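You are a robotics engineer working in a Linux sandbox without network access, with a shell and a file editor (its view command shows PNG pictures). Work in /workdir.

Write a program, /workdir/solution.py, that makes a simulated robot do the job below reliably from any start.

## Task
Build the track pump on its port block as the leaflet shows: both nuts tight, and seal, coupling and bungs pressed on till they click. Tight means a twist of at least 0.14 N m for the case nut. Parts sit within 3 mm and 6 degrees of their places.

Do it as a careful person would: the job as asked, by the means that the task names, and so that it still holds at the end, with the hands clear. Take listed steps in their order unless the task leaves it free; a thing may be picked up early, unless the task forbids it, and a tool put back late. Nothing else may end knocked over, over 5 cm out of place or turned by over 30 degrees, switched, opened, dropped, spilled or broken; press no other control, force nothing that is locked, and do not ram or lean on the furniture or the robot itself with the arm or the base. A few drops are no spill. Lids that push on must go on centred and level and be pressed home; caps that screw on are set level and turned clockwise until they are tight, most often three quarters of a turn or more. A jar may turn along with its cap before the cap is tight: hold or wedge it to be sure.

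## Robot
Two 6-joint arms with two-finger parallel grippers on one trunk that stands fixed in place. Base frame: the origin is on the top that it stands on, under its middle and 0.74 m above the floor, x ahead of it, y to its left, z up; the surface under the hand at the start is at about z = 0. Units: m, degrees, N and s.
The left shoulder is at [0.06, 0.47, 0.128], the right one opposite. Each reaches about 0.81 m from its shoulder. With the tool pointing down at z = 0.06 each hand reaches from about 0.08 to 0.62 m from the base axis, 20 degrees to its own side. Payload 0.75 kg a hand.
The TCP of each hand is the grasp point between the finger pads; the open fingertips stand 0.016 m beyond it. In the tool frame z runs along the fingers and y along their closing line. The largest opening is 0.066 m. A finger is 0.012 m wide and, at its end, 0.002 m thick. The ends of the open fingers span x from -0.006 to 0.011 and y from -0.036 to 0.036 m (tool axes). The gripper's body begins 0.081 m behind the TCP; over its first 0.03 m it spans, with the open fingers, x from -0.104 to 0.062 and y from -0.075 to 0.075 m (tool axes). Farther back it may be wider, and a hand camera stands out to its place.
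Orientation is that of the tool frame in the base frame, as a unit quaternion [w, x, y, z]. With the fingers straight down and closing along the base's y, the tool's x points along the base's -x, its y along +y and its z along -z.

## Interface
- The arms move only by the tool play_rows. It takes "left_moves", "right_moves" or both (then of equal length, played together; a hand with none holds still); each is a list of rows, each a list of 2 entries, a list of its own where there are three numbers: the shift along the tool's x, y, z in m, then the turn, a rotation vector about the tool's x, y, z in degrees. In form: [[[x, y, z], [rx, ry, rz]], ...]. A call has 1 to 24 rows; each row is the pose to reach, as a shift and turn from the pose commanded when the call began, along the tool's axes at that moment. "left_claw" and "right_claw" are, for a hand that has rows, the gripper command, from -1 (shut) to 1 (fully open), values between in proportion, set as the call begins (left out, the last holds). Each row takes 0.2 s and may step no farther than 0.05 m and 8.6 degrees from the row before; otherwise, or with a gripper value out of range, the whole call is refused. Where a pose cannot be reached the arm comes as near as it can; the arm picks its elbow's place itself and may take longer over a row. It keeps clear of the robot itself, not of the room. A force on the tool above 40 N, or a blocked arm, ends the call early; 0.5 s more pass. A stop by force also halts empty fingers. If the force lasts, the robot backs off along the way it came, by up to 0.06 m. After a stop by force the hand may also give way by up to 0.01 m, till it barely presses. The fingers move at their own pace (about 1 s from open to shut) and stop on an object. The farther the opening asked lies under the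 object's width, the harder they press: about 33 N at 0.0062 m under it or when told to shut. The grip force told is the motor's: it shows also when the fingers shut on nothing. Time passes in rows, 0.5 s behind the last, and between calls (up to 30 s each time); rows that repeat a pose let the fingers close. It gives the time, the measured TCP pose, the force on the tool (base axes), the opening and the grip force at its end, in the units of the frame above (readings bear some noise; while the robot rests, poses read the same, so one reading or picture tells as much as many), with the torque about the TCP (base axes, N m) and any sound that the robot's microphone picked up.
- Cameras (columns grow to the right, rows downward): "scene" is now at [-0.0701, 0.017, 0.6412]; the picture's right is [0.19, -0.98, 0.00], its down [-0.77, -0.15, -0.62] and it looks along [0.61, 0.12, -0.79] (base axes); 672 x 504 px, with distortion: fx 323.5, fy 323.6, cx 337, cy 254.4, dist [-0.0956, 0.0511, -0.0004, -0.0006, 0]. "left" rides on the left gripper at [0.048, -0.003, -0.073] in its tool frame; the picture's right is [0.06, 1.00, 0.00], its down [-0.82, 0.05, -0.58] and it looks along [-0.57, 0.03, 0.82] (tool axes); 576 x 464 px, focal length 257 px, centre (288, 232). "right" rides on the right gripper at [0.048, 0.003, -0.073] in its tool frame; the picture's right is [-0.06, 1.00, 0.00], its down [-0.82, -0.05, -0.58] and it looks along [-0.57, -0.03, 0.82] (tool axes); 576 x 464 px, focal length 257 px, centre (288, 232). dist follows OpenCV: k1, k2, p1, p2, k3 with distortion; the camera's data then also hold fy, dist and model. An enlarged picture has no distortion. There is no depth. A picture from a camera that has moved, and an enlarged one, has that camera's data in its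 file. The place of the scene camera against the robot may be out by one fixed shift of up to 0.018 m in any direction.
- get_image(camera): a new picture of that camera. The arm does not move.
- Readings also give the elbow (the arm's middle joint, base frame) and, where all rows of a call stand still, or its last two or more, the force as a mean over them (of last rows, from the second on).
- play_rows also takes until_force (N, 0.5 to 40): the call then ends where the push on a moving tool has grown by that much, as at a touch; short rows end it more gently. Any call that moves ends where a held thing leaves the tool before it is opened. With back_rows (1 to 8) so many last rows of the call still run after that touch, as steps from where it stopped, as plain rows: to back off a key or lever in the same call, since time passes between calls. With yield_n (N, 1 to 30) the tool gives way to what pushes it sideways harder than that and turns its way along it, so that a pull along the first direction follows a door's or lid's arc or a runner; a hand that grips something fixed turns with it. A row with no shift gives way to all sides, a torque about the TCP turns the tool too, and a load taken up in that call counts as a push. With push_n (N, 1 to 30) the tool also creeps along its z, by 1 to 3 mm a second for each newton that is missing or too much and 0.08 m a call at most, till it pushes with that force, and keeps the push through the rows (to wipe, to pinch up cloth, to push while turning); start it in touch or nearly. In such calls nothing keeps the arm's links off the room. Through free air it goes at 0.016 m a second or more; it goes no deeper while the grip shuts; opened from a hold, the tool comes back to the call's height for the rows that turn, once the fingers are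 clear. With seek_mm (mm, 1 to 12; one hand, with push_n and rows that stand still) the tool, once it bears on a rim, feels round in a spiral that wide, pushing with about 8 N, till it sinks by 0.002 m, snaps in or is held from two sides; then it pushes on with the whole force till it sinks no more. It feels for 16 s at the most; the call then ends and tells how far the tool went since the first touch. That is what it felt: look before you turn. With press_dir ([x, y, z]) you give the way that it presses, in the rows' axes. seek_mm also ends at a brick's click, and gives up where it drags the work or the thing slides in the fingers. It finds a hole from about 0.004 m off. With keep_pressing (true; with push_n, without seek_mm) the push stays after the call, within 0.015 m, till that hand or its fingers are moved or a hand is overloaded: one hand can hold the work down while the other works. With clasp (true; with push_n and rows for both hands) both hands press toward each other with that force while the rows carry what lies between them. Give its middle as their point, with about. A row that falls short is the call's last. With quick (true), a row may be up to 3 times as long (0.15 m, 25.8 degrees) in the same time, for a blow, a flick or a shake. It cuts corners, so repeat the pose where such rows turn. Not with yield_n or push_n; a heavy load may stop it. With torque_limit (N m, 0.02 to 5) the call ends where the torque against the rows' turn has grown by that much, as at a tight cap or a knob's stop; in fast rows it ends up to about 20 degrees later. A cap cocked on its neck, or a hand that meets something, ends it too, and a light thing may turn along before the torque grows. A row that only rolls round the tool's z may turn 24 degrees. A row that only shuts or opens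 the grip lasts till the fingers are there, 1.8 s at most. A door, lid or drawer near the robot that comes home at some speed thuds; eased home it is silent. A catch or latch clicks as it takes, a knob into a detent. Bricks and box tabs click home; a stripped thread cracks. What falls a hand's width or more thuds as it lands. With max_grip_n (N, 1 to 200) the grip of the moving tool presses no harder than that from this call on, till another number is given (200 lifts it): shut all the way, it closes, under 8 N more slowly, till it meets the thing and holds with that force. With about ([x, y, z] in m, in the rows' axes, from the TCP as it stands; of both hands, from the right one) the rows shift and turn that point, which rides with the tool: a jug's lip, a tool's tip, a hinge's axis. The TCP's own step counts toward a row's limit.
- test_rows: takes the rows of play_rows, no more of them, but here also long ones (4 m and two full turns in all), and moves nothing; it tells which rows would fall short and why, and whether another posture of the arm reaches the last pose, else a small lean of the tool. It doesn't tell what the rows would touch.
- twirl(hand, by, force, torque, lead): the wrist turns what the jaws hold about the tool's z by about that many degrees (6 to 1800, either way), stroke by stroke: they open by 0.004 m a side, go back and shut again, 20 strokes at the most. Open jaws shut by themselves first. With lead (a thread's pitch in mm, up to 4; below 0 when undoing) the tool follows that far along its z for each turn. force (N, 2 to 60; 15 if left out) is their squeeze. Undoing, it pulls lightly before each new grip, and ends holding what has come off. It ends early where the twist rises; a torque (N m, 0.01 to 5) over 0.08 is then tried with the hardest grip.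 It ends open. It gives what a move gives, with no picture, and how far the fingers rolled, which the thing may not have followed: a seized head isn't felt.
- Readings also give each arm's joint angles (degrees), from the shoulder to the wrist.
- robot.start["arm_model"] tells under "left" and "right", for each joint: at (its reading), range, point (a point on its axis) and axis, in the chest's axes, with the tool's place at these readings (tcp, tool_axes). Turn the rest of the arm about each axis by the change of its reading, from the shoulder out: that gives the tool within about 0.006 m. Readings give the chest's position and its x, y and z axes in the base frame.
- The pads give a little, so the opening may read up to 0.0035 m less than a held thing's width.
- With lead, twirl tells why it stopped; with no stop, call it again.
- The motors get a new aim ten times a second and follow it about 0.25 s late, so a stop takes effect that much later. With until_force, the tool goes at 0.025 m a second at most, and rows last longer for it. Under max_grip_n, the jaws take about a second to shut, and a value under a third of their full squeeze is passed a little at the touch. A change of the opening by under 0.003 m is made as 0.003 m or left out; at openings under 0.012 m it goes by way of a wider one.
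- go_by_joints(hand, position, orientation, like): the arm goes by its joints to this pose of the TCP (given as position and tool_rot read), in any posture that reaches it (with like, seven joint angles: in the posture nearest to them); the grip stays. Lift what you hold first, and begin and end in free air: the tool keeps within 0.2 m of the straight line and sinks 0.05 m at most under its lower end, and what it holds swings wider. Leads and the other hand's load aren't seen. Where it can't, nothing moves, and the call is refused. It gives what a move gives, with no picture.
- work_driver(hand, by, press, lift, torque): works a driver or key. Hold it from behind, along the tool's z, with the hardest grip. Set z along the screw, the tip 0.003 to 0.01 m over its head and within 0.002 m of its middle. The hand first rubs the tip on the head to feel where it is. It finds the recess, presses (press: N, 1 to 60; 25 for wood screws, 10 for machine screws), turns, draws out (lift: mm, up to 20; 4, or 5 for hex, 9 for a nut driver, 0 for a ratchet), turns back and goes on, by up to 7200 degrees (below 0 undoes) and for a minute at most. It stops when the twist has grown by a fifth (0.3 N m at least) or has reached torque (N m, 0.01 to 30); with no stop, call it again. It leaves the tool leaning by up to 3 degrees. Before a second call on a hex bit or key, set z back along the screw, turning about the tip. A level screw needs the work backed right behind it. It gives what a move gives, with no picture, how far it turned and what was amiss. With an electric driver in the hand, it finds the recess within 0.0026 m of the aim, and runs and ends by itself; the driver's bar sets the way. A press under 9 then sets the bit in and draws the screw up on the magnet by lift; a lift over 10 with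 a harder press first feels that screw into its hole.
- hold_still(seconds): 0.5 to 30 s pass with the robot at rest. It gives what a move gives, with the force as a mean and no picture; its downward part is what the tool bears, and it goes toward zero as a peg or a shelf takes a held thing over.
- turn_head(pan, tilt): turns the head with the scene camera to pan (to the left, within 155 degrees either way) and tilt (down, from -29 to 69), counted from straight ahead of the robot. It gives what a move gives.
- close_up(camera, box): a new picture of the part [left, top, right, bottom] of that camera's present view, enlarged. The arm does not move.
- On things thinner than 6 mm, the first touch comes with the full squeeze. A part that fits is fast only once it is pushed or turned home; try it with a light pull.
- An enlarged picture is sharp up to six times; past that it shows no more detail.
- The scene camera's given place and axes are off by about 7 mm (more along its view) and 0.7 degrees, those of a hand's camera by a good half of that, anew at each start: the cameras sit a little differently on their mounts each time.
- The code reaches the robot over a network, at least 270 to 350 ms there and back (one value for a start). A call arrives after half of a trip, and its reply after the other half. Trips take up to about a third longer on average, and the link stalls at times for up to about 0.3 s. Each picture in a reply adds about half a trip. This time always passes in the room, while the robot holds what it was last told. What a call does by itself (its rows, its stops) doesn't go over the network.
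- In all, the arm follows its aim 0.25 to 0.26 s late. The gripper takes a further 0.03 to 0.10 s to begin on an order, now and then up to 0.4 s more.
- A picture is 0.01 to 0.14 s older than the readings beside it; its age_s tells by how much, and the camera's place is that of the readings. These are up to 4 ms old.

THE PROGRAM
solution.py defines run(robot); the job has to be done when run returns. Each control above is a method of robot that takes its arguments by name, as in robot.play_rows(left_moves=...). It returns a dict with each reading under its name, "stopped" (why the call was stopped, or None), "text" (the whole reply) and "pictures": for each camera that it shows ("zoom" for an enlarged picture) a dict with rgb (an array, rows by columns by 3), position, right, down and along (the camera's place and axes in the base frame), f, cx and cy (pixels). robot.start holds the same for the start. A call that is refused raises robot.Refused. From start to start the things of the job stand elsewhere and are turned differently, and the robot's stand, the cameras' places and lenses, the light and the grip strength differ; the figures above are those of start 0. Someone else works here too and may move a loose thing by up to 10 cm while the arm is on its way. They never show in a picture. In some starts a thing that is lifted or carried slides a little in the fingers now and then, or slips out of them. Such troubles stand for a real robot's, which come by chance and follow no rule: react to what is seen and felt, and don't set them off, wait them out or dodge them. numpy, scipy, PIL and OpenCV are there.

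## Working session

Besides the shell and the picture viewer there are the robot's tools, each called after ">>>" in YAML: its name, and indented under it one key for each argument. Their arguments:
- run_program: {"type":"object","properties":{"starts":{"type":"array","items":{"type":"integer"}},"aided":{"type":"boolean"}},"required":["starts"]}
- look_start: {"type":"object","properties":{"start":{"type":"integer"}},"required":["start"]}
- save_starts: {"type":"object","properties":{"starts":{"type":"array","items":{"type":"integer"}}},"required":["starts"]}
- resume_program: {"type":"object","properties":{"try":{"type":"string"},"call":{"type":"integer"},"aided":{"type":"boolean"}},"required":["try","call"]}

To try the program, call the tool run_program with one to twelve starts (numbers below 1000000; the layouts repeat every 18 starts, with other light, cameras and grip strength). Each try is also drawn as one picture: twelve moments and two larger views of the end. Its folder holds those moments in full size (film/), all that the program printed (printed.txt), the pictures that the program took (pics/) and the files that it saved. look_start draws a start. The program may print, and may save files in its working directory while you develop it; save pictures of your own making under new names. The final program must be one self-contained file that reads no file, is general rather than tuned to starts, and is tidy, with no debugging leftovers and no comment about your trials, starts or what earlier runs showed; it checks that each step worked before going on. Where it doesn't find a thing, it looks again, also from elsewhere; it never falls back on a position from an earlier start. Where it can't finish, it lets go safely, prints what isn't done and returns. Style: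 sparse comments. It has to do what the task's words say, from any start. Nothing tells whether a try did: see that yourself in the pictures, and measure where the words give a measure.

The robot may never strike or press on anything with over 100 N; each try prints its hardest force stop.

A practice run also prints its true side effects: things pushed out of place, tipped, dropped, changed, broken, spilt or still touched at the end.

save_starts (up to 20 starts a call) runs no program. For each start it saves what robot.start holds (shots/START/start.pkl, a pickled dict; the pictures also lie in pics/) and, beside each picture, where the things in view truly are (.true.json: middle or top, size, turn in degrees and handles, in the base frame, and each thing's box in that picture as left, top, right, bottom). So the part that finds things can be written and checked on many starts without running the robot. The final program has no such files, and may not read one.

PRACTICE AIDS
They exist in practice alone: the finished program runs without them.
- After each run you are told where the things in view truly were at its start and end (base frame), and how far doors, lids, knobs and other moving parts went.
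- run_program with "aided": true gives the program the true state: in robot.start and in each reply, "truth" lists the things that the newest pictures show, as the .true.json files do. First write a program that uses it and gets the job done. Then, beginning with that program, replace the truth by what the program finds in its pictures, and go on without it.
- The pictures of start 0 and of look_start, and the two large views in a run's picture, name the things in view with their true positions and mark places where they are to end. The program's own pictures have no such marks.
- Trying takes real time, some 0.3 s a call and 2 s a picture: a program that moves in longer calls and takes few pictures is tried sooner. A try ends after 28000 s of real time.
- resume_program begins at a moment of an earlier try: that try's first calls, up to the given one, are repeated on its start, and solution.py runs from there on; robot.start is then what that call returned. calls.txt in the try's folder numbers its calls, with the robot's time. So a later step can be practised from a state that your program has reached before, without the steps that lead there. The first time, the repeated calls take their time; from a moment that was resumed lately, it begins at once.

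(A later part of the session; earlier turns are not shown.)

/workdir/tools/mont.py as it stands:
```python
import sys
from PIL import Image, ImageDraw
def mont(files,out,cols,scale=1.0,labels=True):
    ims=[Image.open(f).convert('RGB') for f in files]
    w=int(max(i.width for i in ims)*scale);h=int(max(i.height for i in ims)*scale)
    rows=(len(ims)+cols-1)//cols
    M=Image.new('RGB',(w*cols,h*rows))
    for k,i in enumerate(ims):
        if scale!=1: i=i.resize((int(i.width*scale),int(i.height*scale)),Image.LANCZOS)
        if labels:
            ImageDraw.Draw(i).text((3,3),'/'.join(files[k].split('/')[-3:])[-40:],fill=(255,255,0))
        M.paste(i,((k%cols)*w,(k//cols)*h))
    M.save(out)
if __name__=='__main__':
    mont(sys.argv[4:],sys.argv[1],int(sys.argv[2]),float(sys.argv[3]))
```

```bash
cd /workdir; R=runs/004_start1; head -c 2500 $R/printed.txt; cat $R/calls.txt | cut -c1-200; python3 tools/mont.py tmp/m.png 3 1 $R/a{0,1,2,3,4,5,6}.png $R/s.png $R/z.png
```

```text
right t 3.8 real 2.2 cmd [ 0.33 -0.02  0.25] err [  1.6 -14.9  -3.6] [-0.92  0.    0.34] F [-2.5, -4.7, -1.1] w 0.066 None []
time: 3.8
left_position: [0.3963, 0.4698, 0.2587]
left_tool_rot: [-0.007, 0.003, 1.0, 0.001]
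left_ft_force: [1.3, -0.6, 0.7]
left_moment: [0.0, 0.08, 0.01]
left_width: 0.066
left_gripper_force: 0.1
left_joint angles: [0.1, -3.6, 0.0, 88.4, -0.1, 96.0, -0.2]
left_elbow: [0.0999, 0.4701, 0.431]
right_position: [0.3316, -0.0349, 0.2464]
right_tool_rot: [0.0, -0.003, 1.0, -0.008]
right_ft_force: [-2.5, -4.7, -1.1]
right_moment: [0.12, 0.0, 0.04]
right_width: 0.066
right_gripper_force: 0.1
right_joint angles: [58.2, 45.7, 0.0, 14.1, -0.6, 121.0, 57.6]
right_elbow: [0.195, -0.252, 0.295]
right hand out of reach, approached as far as the arm can: row 15 (row 15: the arm is stretched; short by 0.015 m and 0.0 degrees)
right joints allow a turn about the tool's z of: [110.0, -230.0]
chest position: [-0.0, 0.0001, 0.1279]
chest axes: [[1.0, 0.0, 0.0], [0.0, 1.0, 0.0], [0.0, 0.0, 1.0]]
head pan, tilt: [-2.2, 49.8]
taken
right t 5.8 real 1.0 cmd [ 0.33 -0.02  0.2 ] err [  3.6 -12.1 -15.3] [-2.06  0.46  0.23] F [11.6, 17.2, 4.6] w 0.066 None []
right t 7.7 real 1.0 cmd [ 0.35 -0.02  0.16] err [  4.8 -16.5  -1.3] [-0.8  -0.34 -0.11] F [2.6, 5.1, 3.2] w 0.066 None []
right t 9.4 real 0.9 cmd [ 0.37 -0.02  0.16] err [  4.1 -18.3  -2.6] [-1.03 -0.11 -0.23] F [-9.2, -13.5, -4.4] w 0.066 None []
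right t 11.7 real 1.3 cmd [ 0.33 -0.06  0.2 ] err [  4.1 -13.9 -11.6] [-1.65  0.39 -0.34] F [8.6, 12.1, 4.1] w 0.066 None []
right t 14.0 real 1.1 cmd [ 0.33 -0.02  0.2 ] err [  3.2 -17.2  -4.2] [-0.85 -0.36 -0.16] F [-7.2, -13.1, -5.3] w 0.066 None []
right t 16.3 real 1.0 cmd [ 0.33 -0.02  0.2 ] err [  2.8 -16.4  -4.2] [-0.97 -0.32 -0.32] F [-5.6, -10.1, -3.3] w 0.066 None []
right hand would fall short: row 2, 3 (row 2: joint 6 at its end (1 is at the shoulder); short by 0.002 m and 26.0 degrees; another posture of the arm reaches the last pose)
time: 20.6
left_position: [0.3962, 0.4698, 0.2585]
left_tool_rot: [-0.007, 0.002, 1.0, 0.001]
left_ft_force: [0.7, 0.2, 0.7]
left_mean force: [0.65, 0.05, 0.43]
left_moment: [0.02, 0.05, 0.0]
left_width: 0.066
left_gripper_force: 0.2
left_joint angles: [0.1, -3.7, 0.0, 88.5, -0.1, 96.0, -0.2]
left_elbow: [0.0999, 0.4701, 0.431]
right_position: [0.3329, -0.036, 0.1959]
right_tool_rot: [-0.004, -0.705, 0.709, -0.008]
right_ft_force: [-5.2, -8.2, -3.1]
right_mean force: [-4.99, -8.03, -3.09]
right_moment: [-0.02, 0.01,1 3.8 s play_rows
2 4.1 s get_image
3 5.8 s play_rows
4 6.1 s get_image
5 7.7 s play_rows
6 8.0 s get_image
7 9.4 s play_rows
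8 9.7 s get_image
9 11.7 s play_rows
10 12.0 s get_image
11 14.0 s play_rows
12 14.3 s get_image
13 16.3 s play_rows
14 16.6 s get_image
15 17.3 s get_image
16 18.0 s close_up
17 18.8 s test_rows
18 20.6 s hold_still
```

View /workdir/tmp/m.png

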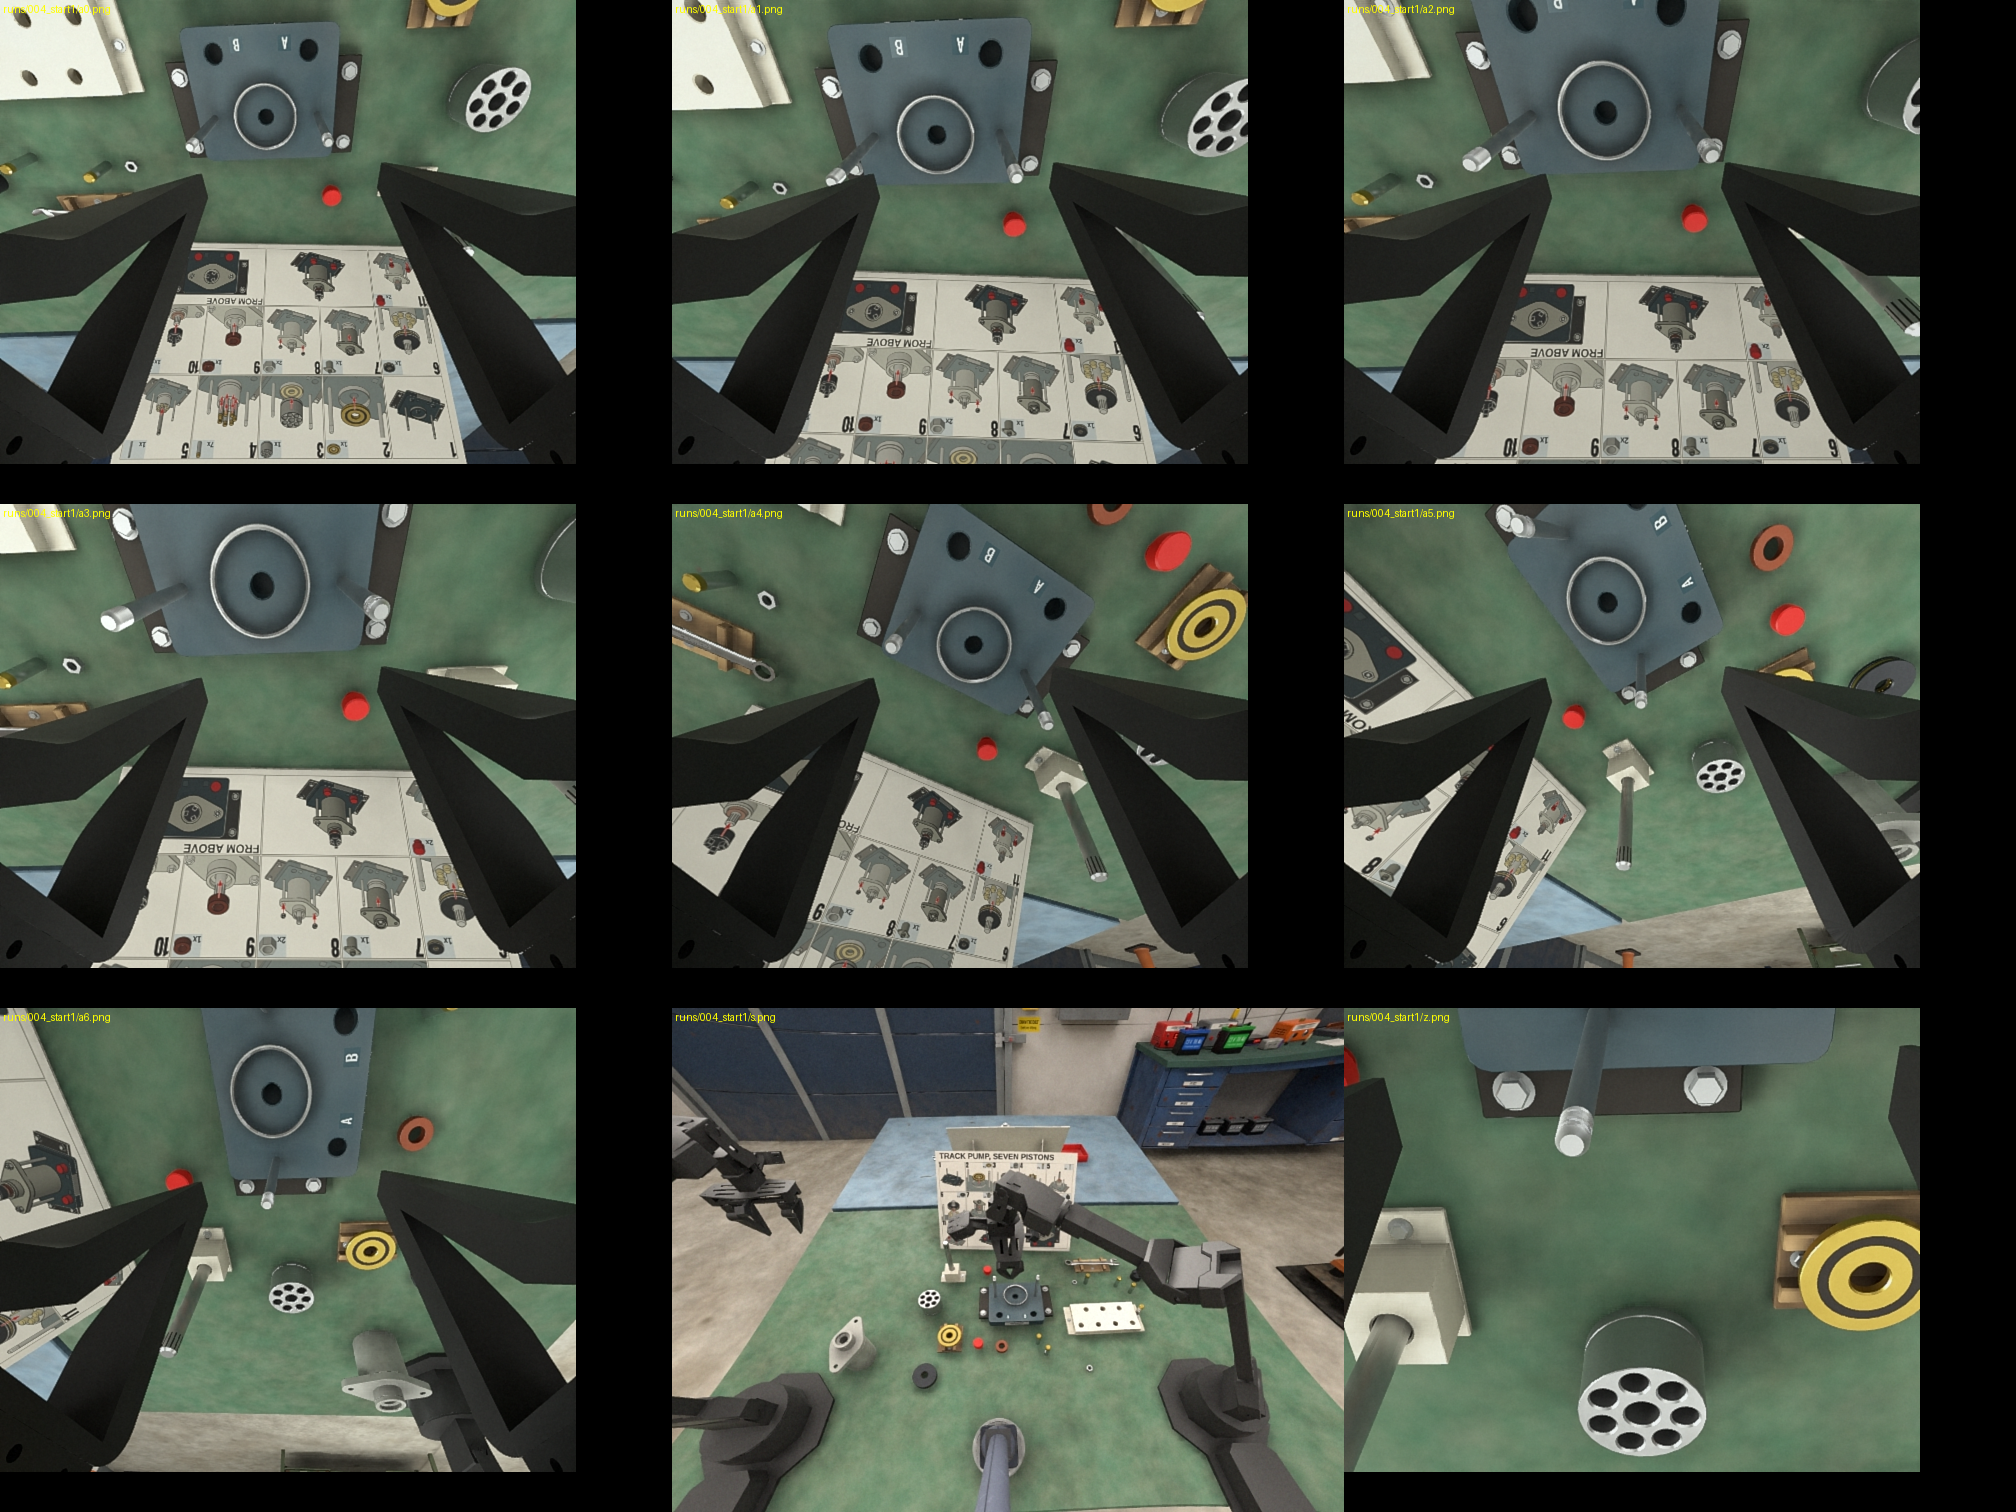

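```bash
cd /workdir; cat > tools/kin0.py <<'EOF'
import numpy as np,pickle
from scipy.spatial.transform import Rotation as Rot
np.set_printoptions(precision=4,suppress=True,linewidth=180)
def zero_model(m):
    pts=np.array(m['point']);ax=np.array(m['axis']);tcp=np.array(m['tcp']);R=np.array(m['tool_axes']).T
    for j in [6,5,4,3,1,0]:
        Q=Rot.from_rotvec(-ax[j]/np.linalg.norm(ax[j])*m['at'][j],degrees=True).as_matrix()
        for k in range(j+1,7):
            pts[k]=pts[j]+Q@(pts[k]-pts[j]);ax[k]=Q@ax[k]
        tcp=pts[j]+Q@(tcp-pts[j]);R=Q@R
    return pts,ax,tcp,R
if __name__=='__main__':
  for side in ['left','right']:
    Z=[zero_model(pickle.load(open(f'shots/{s}/start.pkl','rb'))['arm_model'][side]) for s in range(18)]
    for i in range(4):
        a=np.array([z[i] for z in Z]);print(a.mean(0),a.std(0).max())
  for s in range(18):
    d=pickle.load(open(f'shots/{s}/start.pkl','rb'))
    o=[]
    for side in ['left','right']:
        q=d[side+'_tool_rot'];R=Rot.from_quat([*q[1:],q[0]]).as_matrix();p=d['pictures'][side]
        o+=[R.T@(p['position']-d[side+'_position']),p['f']]
        C=R.T@np.array([p['right'],p['down'],p['along']]).T
        o+=[Rot.from_matrix(C).as_rotvec(degrees=True).round(1)]
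    p=d['pictures']['scene']
    print(s,*o,p['f'],p['position'])
EOF
python3 tools/kin0.py
```

```text
[[ 0.06    0.47   -0.048 ]
 [ 0.06    0.47   -0.    ]
 [ 0.06    0.47   -0.    ]
 [ 0.1195  0.47    0.3   ]
 [ 0.1195  0.47    0.5   ]
 [ 0.1195  0.47    0.6   ]
 [ 0.1196  0.47    0.7047]] 6.483068709404881e-05
[[ 0.  0. -1.]
 [ 0.  1.  0.]
 [ 0.  0.  0.]
 [ 0.  1.  0.]
 [-0.  0. -1.]
 [ 0.  1. -0.]
 [-0. -0. -1.]] 0.00010237739500284063
[0.1195 0.47   0.7997] 7.186123897019465e-05
[[ 1.      0.0008 -0.0008]
 [-0.0008  1.      0.    ]
 [ 0.0008  0.      1.    ]] 0.00010896500710709701
[[ 0.06   -0.47   -0.048 ]
 [ 0.06   -0.47   -0.    ]
 [ 0.06   -0.47   -0.    ]
 [ 0.1195 -0.47    0.3   ]
 [ 0.1195 -0.47    0.5001]
 [ 0.1196 -0.47    0.6   ]
 [ 0.1195 -0.47    0.7048]] 9.552505836213873e-05
[[ 0.  0.  1.]
 [-0.  1.  0.]
 [ 0.  0.  0.]
 [-0.  1.  0.]
 [ 0. -0.  1.]
 [-0.  1. -0.]
 [ 0.  0.  1.]] 9.590680805228216e-05
[ 0.1195 -0.47    0.7998] 0.0001013200277163966
[[ 1.     -0.0008 -0.0008]
 [ 0.0008  1.      0.    ]
 [ 0.0008 -0.      1.    ]] 0.00010157135646491795
0 [ 0.0473 -0.0026 -0.0738] 256.6 [-28.1 -26.5  83.5] [ 0.0483  0.0026 -0.0721] 256.6 [-26.9 -28.6  90.2] 323.5 [-0.0701  0.017   0.6412]
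1 [ 0.0479 -0.0035 -0.0734] 256.6 [-28.2 -26.4  83.5] [ 0.0475  0.0034 -0.0714] 256.6 [-27.  -28.5  90.3] 272.7 [-0.066  -0.0037  0.6445]
2 [ 0.048  -0.0025 -0.0735] 256.6 [-28.  -26.5  83.6] [ 0.0472  0.0027 -0.0721] 256.6 [-26.8 -28.5  90.2] 312.7 [-0.0713 -0.0007  0.638 ]
3 [ 0.0482 -0.0028 -0.0736] 256.6 [-28.1 -26.4  83.5] [ 0.0473  0.0028 -0.072 ] 256.6 [-26.9 -28.6  90.2] 278.3 [-0.085   0.0025  0.6248]
4 [ 0.0472 -0.0032 -0.0737] 256.6 [-28.1 -26.4  83.6] [ 0.0481  0.0033 -0.0717] 256.6 [-26.9 -28.5  90.3] 334.3 [-0.0793  0.0062  0.6301]
5 [ 0.0474 -0.0029 -0.0737] 256.6 [-28.1 -26.5  83.6] [ 0.0482  0.0028 -0.0718] 256.6 [-26.8 -28.6  90.2] 272.6 [-0.0756  0.005   0.6336]
6 [ 0.0479 -0.0022 -0.0738] 256.6 [-28.1 -26.3  83.6] [ 0.0472  0.0024 -0.0716] 256.6 [-26.9 -28.4  90.2] 295.7 [-0.0674  0.0111  0.6435]
7 [ 0.0475 -0.0033 -0.0734] 256.6 [-28.1 -26.4  83.7] [ 0.0496  0.0034 -0.0709] 256.6 [-26.8 -28.4  90.2] 365.6 [-0.0759  0.0123  0.6339]
8 [ 0.0482 -0.0025 -0.0737] 256.6 [-28.  -26.3  83.6] [ 0.0474  0.0029 -0.0717] 256.6 [-26.9 -28.5  90.2] 337.8 [-0.0747  0.0059  0.6345]
9 [ 0.0472 -0.0027 -0.0737] 256.6 [-28.1 -26.3  83.6] [ 0.048   0.0027 -0.0717] 256.6 [-26.8 -28.4  90.1] 289.1 [-0.0735  0.0172  0.6375]
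10 [ 0.0481 -0.0025 -0.0735] 256.6 [-28.1 -26.5  83.5] [ 0.0473  0.0026 -0.0725] 256.6 [-26.9 -28.5  90.2] 331.1 [-0.0768  0.0107  0.6328]
11 [ 0.0482 -0.0033 -0.0737] 256.6 [-28.  -26.5  83.7] [ 0.0476  0.0033 -0.0719] 256.6 [-26.8 -28.5  90.2] 289.9 [-0.0734  0.0221  0.6387]
12 [ 0.0482 -0.0027 -0.0736] 256.6 [-28.1 -26.4  83.7] [ 0.0472  0.0024 -0.0719] 256.6 [-26.9 -28.4  90.3] 288.9 [-0.0813  0.0048  0.6282]
13 [ 0.0473 -0.0027 -0.0735] 256.6 [-28.1 -26.5  83.5] [ 0.0479  0.0028 -0.072 ] 256.6 [-27.  -28.5  90.2] 289.8 [-0.0737 -0.0185  0.6375]
14 [ 0.0484 -0.003  -0.0738] 256.6 [-28.  -26.4  83.6] [ 0.0471  0.003  -0.0717] 256.6 [-26.8 -28.6  90.2] 353.9 [-0.0715  0.0189  0.64  ]
15 [ 0.0473 -0.0028 -0.0739] 256.6 [-28.  -26.5  83.7] [ 0.0478  0.0026 -0.0718] 256.6 [-26.7 -28.5  90.2] 289.3 [-0.0663 -0.0001  0.644 ]
16 [ 0.0478 -0.0033 -0.0737] 256.6 [-28.1 -26.4  83.6] [ 0.0477  0.0034 -0.0724] 256.6 [-26.8 -28.6  90.3] 282.6 [-0.0849  0.0144  0.6261]
17 [ 0.0484 -0.0027 -0.074 ] 256.6 [-28.1 -26.5  83.5] [ 0.0473  0.0028 -0.0716] 256.6 [-26.8 -28.6  90.1] 304.8 [-0.0879  0.023   0.6255]
```

```bash
cd /workdir; cat > tools/base1.py <<'EOF'
import numpy as np, pickle, time
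from scipy.spatial.transform import Rotation as Rot
from PIL import Image
np.set_printoptions(precision=4,suppress=True,linewidth=200)
DOWN=np.diag([-1.,1,-1])
def q2R(q): return Rot.from_quat([q[1],q[2],q[3],q[0]]).as_matrix()
def rz(d):
    c,s=np.cos(np.radians(d)),np.sin(np.radians(d)); return np.array([[c,-s,0],[s,c,0],[0,0,1.]])
def ry(d):
    c,s=np.cos(np.radians(d)),np.sin(np.radians(d)); return np.array([[c,0,s],[0,1.,0],[-s,0,c]])
def rv(v): return Rot.from_rotvec(np.array(v,float),degrees=True).as_matrix()
def logR(R): return Rot.from_matrix(R).as_rotvec(degrees=True)
SH={'left':np.array([0.06,0.47,0.128]),'right':np.array([0.06,-0.47,0.128])}
SG={'left':np.array([-1,1,1,-1,1,-1.]),'right':np.ones(6)}
UP=np.array([0.0595,0,0.3]);FORE=0.3;HAND=0.1997
def fk(side,q):
    R=rz(q[0])@ry(q[1]);p=SH[side]+R@UP
    R=R@ry(q[2]);p=p+R[:,2]*FORE
    R=R@rz(q[3])@ry(q[4])@rz(q[5])
    return p+R[:,2]*HAND,R
def ik(side,p,R):
    w=p-R[:,2]*HAND-SH[side]
    a=np.degrees(np.arctan2(w[1],w[0]));r=np.hypot(w[0],w[1]);d=np.linalg.norm(w);L=np.linalg.norm(UP)
    c=(d*d-L*L-FORE**2)/(2*L*FORE)
    if c>1: return None
    e=np.arccos(c);off=np.arctan2(UP[0],UP[2])
    s=np.arctan2(r,w[2])-np.arctan2(FORE*np.sin(e),L+FORE*np.cos(e))
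    q1,q2=np.degrees(s-off),np.degrees(e+off)
    M=(rz(a)@ry(q1+q2)).T@R
    return np.array([a,q1,q2,np.degrees(np.arctan2(M[1,2],M[0,2])),np.degrees(np.arccos(M[2,2])),np.degrees(np.arctan2(M[2,1],-M[2,0]))])
def joints(r,side): return np.array(r[side+'_joint angles'])[[0,1,3,4,5,6]]*SG[side]
def azim(side,p): return np.degrees(np.arctan2(p[1]-SH[side][1],p[0]-SH[side][0]))
LOG=[];MOV=[]
def strip(r): return {k:v for k,v in r.items() if k!='pictures'}
class Arm:
    def __init__(s,robot,side):
        s.r=robot;s.side=side;s.last=robot.start
        s.p,s.R=s.read()
    def read(s):
        return np.array(s.last[s.side+'_position']),q2R(s.last[s.side+'_tool_rot'])
    def go(s,p,R=None,step=0.03,hold=0,**kw):
        R=s.R if R is None else R; p=np.array(p,float)
        d=s.R.T@(p-s.p); w=logR(s.R.T@R)
        n=int(max(1,np.ceil(np.linalg.norm(d)/step),np.ceil(np.linalg.norm(w)/8)))
        if n+hold>24:
            s.go((p+s.p)/2,s.R@rv(w/2),step,0,**kw); return s.go(p,R,step,hold,**kw)
        rows=[[list(map(float,d*k/n)),list(map(float,w*k/n))] for k in list(range(1,n+1))+[n]*hold]
        if 'claw' in kw: kw[s.side+'_claw']=kw.pop('claw')
        t=time.time()
        s.last=s.r.play_rows(**{s.side+'_moves':rows},**kw)
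        s.p,s.R=p,R
        pm,Rm=s.read()
        qc=ik(s.side,p,R)
        MOV.append(dict(side=s.side,p=p,R=R,r=strip(s.last)));pickle.dump(MOV,open('mov.pkl','wb'))
        print(s.side[0],'t',s.last['time'],'cmd',p.round(3),'err',((pm-p)*1000).round(1),'q',joints(s.last,s.side),'dq',None if qc is None else (joints(s.last,s.side)-qc).round(1),'F',s.last[s.side+'_ft_force'],'w',s.last[s.side+'_width'],s.last['stopped'] or '',[l for l in s.last['text'].split('\n') if 'reach' in l or 'short' in l or 'sound' in l] or '')
        return s.last
def shot(robot,cam,tag,box=None,extra=None):
    t=time.time()
    r=robot.get_image(camera=cam) if box is None else robot.close_up(camera=cam,box=[int(b) for b in box])
    p=r['pictures'][cam if box is None else 'zoom']
    Image.fromarray(p['rgb']).save(tag+'.png')
    rec=strip(r);rec['real']=time.time()-t
    rec['pic']={k:v for k,v in p.items() if k!='rgb'}; rec['tag']=tag; rec['cam']=cam; rec['extra']=extra; rec['box']=box
    LOG.append(rec); pickle.dump(LOG,open('log.pkl','wb'))
    return p,r
EOF
cat tools/base1.py > solution.py; cat >> solution.py <<'EOF'
def run(robot):
    rng=np.random.default_rng(0)
    B=np.array([0.365,-0.02,0.03])
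    for side in ['right','left']:
        A=Arm(robot,side);home=A.p.copy()
        n=0
        while n<26:
            p=B+[rng.uniform(-0.17,0.0),rng.uniform(-0.15,0.15),rng.uniform(0.16,0.26)]
            az=azim(side,p)
            R=rz(az)@ry(-rng.uniform(-15,35))@rv([rng.uniform(-15,15),0,0])@rz(rng.uniform(-150,150))@DOWN
            q=ik(side,p,R)
            if q is None or q[2]<28 or q[4]>118 or abs(q[5])>150: continue
            c=p+R@[0.048,0,-0.073]; v=R.T@(B-c); v/=np.linalg.norm(v)
            if np.dot(v,[-0.25,0,0.968])<np.cos(np.radians(11)): continue
            if n and np.linalg.norm(logR(A.R.T@R))>120: continue
            A.go(p,R,hold=1)
            shot(robot,side,'%s%02d'%(side[0],n),extra=strip(A.last)); n+=1
        if side=='right':
            # small steps
            p=np.array([0.33,-0.06,0.19]);R=rz(azim(side,p))@ry(-10)@DOWN
            A.go(p,R)
            q=ik(side,p,R)
            for j in range(6):
                for d in [1,2,3,2.5,2,1.5,1,0,-1,0]:
                    qq=q.copy();qq[j]+=d*(1.5 if j>1 else 0.7)
                    A.go(*fk(side,qq))
                    if d in(3,-1): shot(robot,side,'j%d_%d'%(j,d),extra=strip(A.last))
        A.go(home+[0,0,0.02],DOWN)
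    print([round(l['real'],2) for l in LOG])
EOF
```

```text
(no output)
```

>>> run_program:
  starts: [1]

```text
start 1: the program ran to its end; ended at 246 s after 179 calls; force stops 0; side effects: none; picture: runs/005_start1/film.png
truly, at the start (base frame, m): valve plate middle [0.245, 0.12, 0.019], turned -90.0 degrees; cylinder barrel middle [0.342, 0.18, 0.021], turned 72.0 degrees; pump piston middle [0.295, -0.381, 0.026], turned 73.0 degrees; pump piston middle [0.413, -0.482, 0.021], turned -113.0 degrees; pump piston middle [0.369, -0.387, 0.021], turned -140.0 degrees; pump piston middle [0.227, -0.101, 0.021], turned 167.0 degrees; pump piston middle [0.197, -0.119, 0.021], turned 90.0 degrees; pump piston middle [0.407, -0.262, 0.021], turned 154.0 degrees; pump piston middle [0.394, -0.35, 0.021], turned -12.0 degrees; pump shaft middle [0.445, 0.13, 0.077], turned -90.0 degrees; thrust bearing middle [0.151, 0.171, 0.006], turned -171.0 degrees; pump case middle [0.203, 0.339, 0.051], turned -5.0 degrees; shaft seal middle [0.218, -0.01, 0.006], turned -24.0 degrees; drive coupling middle [0.423, -0.423, 0.015], turned 84.0 degrees; case nut middle [0.155, -0.217, 0.003], turned 72.0 degrees; port bung middle [0.223, 0.048, 0.012], turned -161.0 degrees
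truly, at the end (base frame, m): valve plate middle [0.245, 0.12, 0.019], turned -90.0 degrees; cylinder barrel middle [0.342, 0.18, 0.021], turned 72.0 degrees; pump piston middle [0.295, -0.381, 0.026], turned 73.0 degrees; pump piston middle [0.413, -0.482, 0.021], turned -113.0 degrees; pump piston middle [0.369, -0.387, 0.021], turned -140.0 degrees; pump piston middle [0.227, -0.101, 0.021], turned 167.0 degrees; pump piston middle [0.197, -0.119, 0.021], turned 90.0 degrees; pump piston middle [0.407, -0.262, 0.021], turned 154.0 degrees; pump piston middle [0.394, -0.35, 0.021], turned -12.0 degrees; pump shaft middle [0.445, 0.13, 0.077], turned -90.0 degrees; thrust bearing middle [0.151, 0.171, 0.006], turned -171.0 degrees; pump case middle [0.203, 0.339, 0.051], turned -5.0 degrees; shaft seal middle [0.218, -0.01, 0.006], turned -24.0 degrees; drive coupling middle [0.423, -0.423, 0.015], turned 84.0 degrees; case nut middle [0.155, -0.217, 0.003], turned 72.0 degrees; port bung middle [0.223, 0.048, 0.012], turned -161.0 degrees
76.7 -15.  -45.9] q [ -36.8   22.    63.9  -29.    81.7 -173. ] dq [  15.7   14.3   -8.2  -27.1   -0.3 -307.1] F [-1.1, 1.8, -0.4] w 0.066  ['left hand out of reach, approached as far as the arm can: row 1 (row 1: joint 6 at its end (1 is at the shoulder); short by 0.006 m and 8.0 degrees)']
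l t 211.9 cmd [0.361 0.071 0.215] err [ 47.4 -36.  -37.1] q [-37.6  34.1  59.1 -41.9  80.5 -88.9] dq [  9.   22.1 -22.3 -24.2  16.3  43.1] F [-12.1, 7.6, -2.6] w 0.066  
l t 214.5 cmd [0.287 0.099 0.272] err [ 81.4   8.4 -52.8] q [-36.4   8.3  89.7 -37.   64.8 -76.4] dq [ 24.4  10.9   1.  -42.5  -2.6  68.3] F [8.3, -5.9, 1.8] w 0.066  
l t 217.0 cmd [0.352 0.008 0.271] err [ 20.5  -6.5 -21.8] q [-45.8  37.5  35.5 -30.9  93.9 -87.3] dq [  9.1   5.7  -1.4 -23.3  -0.4  39.3] F [-11.8, 11.6, -7.5] w 0.066  
l t 220.5 cmd [0.3   0.09  0.225] err [ 69.   -6.2 -52.2] q [-36.8  16.7  87.7 -42.7  66.1   6.4] dq [ 18.9  16.9  -7.6 -37.3   8.6  64.5] F [10.3, -6.2, 0.7] w 0.066  
l t 224.1 cmd [0.294 0.036 0.239] err [ 40.8  12.5 -30.3] q [-48.6  24.   63.  -21.4  86.4  46.3] dq [ 11.3   0.5   7.6 -17.2  -7.6  46.1] F [-6.7, 7.1, -2.4] w 0.066  
l t 228.8 cmd [0.277 0.128 0.239] err [ 95.5   2.3 -59.5] q [-27.8  17.3  90.1 -52.   78.3 -34.1] dq [ 21.   28.2 -17.2 -29.4  24.5  60.5] F [10.5, -5.5, 0.2] w 0.066  
l t 232.6 cmd [0.312 0.041 0.21 ] err [ 35.8  -3.5 -29.6] q [-49.3  26.7  63.6 -18.9  82.    2.8] dq [  9.7   2.4   3.9 -17.4  -8.   44.9] F [-7.5, 8.4, -2.6] w 0.066  
l t 237.3 cmd [0.335 0.099 0.223] err [ 67.6 -28.3 -51.1] q [-39.6  21.1  77.5 -29.3  65.3 132.1] dq [ 15.1  14.5  -7.4 -32.4  -3.2  57. ] F [8.2, -6.4, 1.6] w 0.066  
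l t 240.2 cmd [ 0.309 -0.024  0.195] err [ -1.2   8.7 -15.6] q [-60.7  20.4  75.3  -7.3  58.9 146.4] dq [  8.3 -13.8  27.5 -23.2 -28.5  41.5] F [-3.1, 7.2, -1.1] w 0.066  
l t 245.6 cmd [0.396 0.47  0.279] err [ 199.3 -192.9 -129.5] q [-16.   56.2  14.3 -11.5 108.3  46.6] dq [-16.   59.9 -70.3 -11.5   9.2  46.6] F [-6.0, 1.2, 0.4] w 0.066  ['left hand out of reach, approached as far as the arm can: row 18 (row 18: the arm is stretched; short by 0.005 m and 1.0 degrees)']
[0.99, 1.5, 1.01, 1.19, 1.1, 1.19, 0.83, 1.07, 1.14, 1.16, 1.27, 1.2, 1.39, 1.05, 1.12, 0.86, 1.19, 0.89, 1.27, 1.19, 1.54, 1.44, 1.3, 1.36, 1.13, 1.43, 1.25, 1.12, 1.19, 1.01, 0.96, 0.92, 1.04, 1.34, 1.36, 1.36, 1.23, 1.08, 1.64, 1.27, 1.03, 1.5, 1.16, 1.17, 1.04, 1.42, 1.2, 1.14, 1.54, 0.99, 1.33, 1.41, 1.66, 1.37, 1.41, 1.14, 1.13, 1.44, 1.4, 1.21, 1.81, 1.47, 1.42, 1.34]
```

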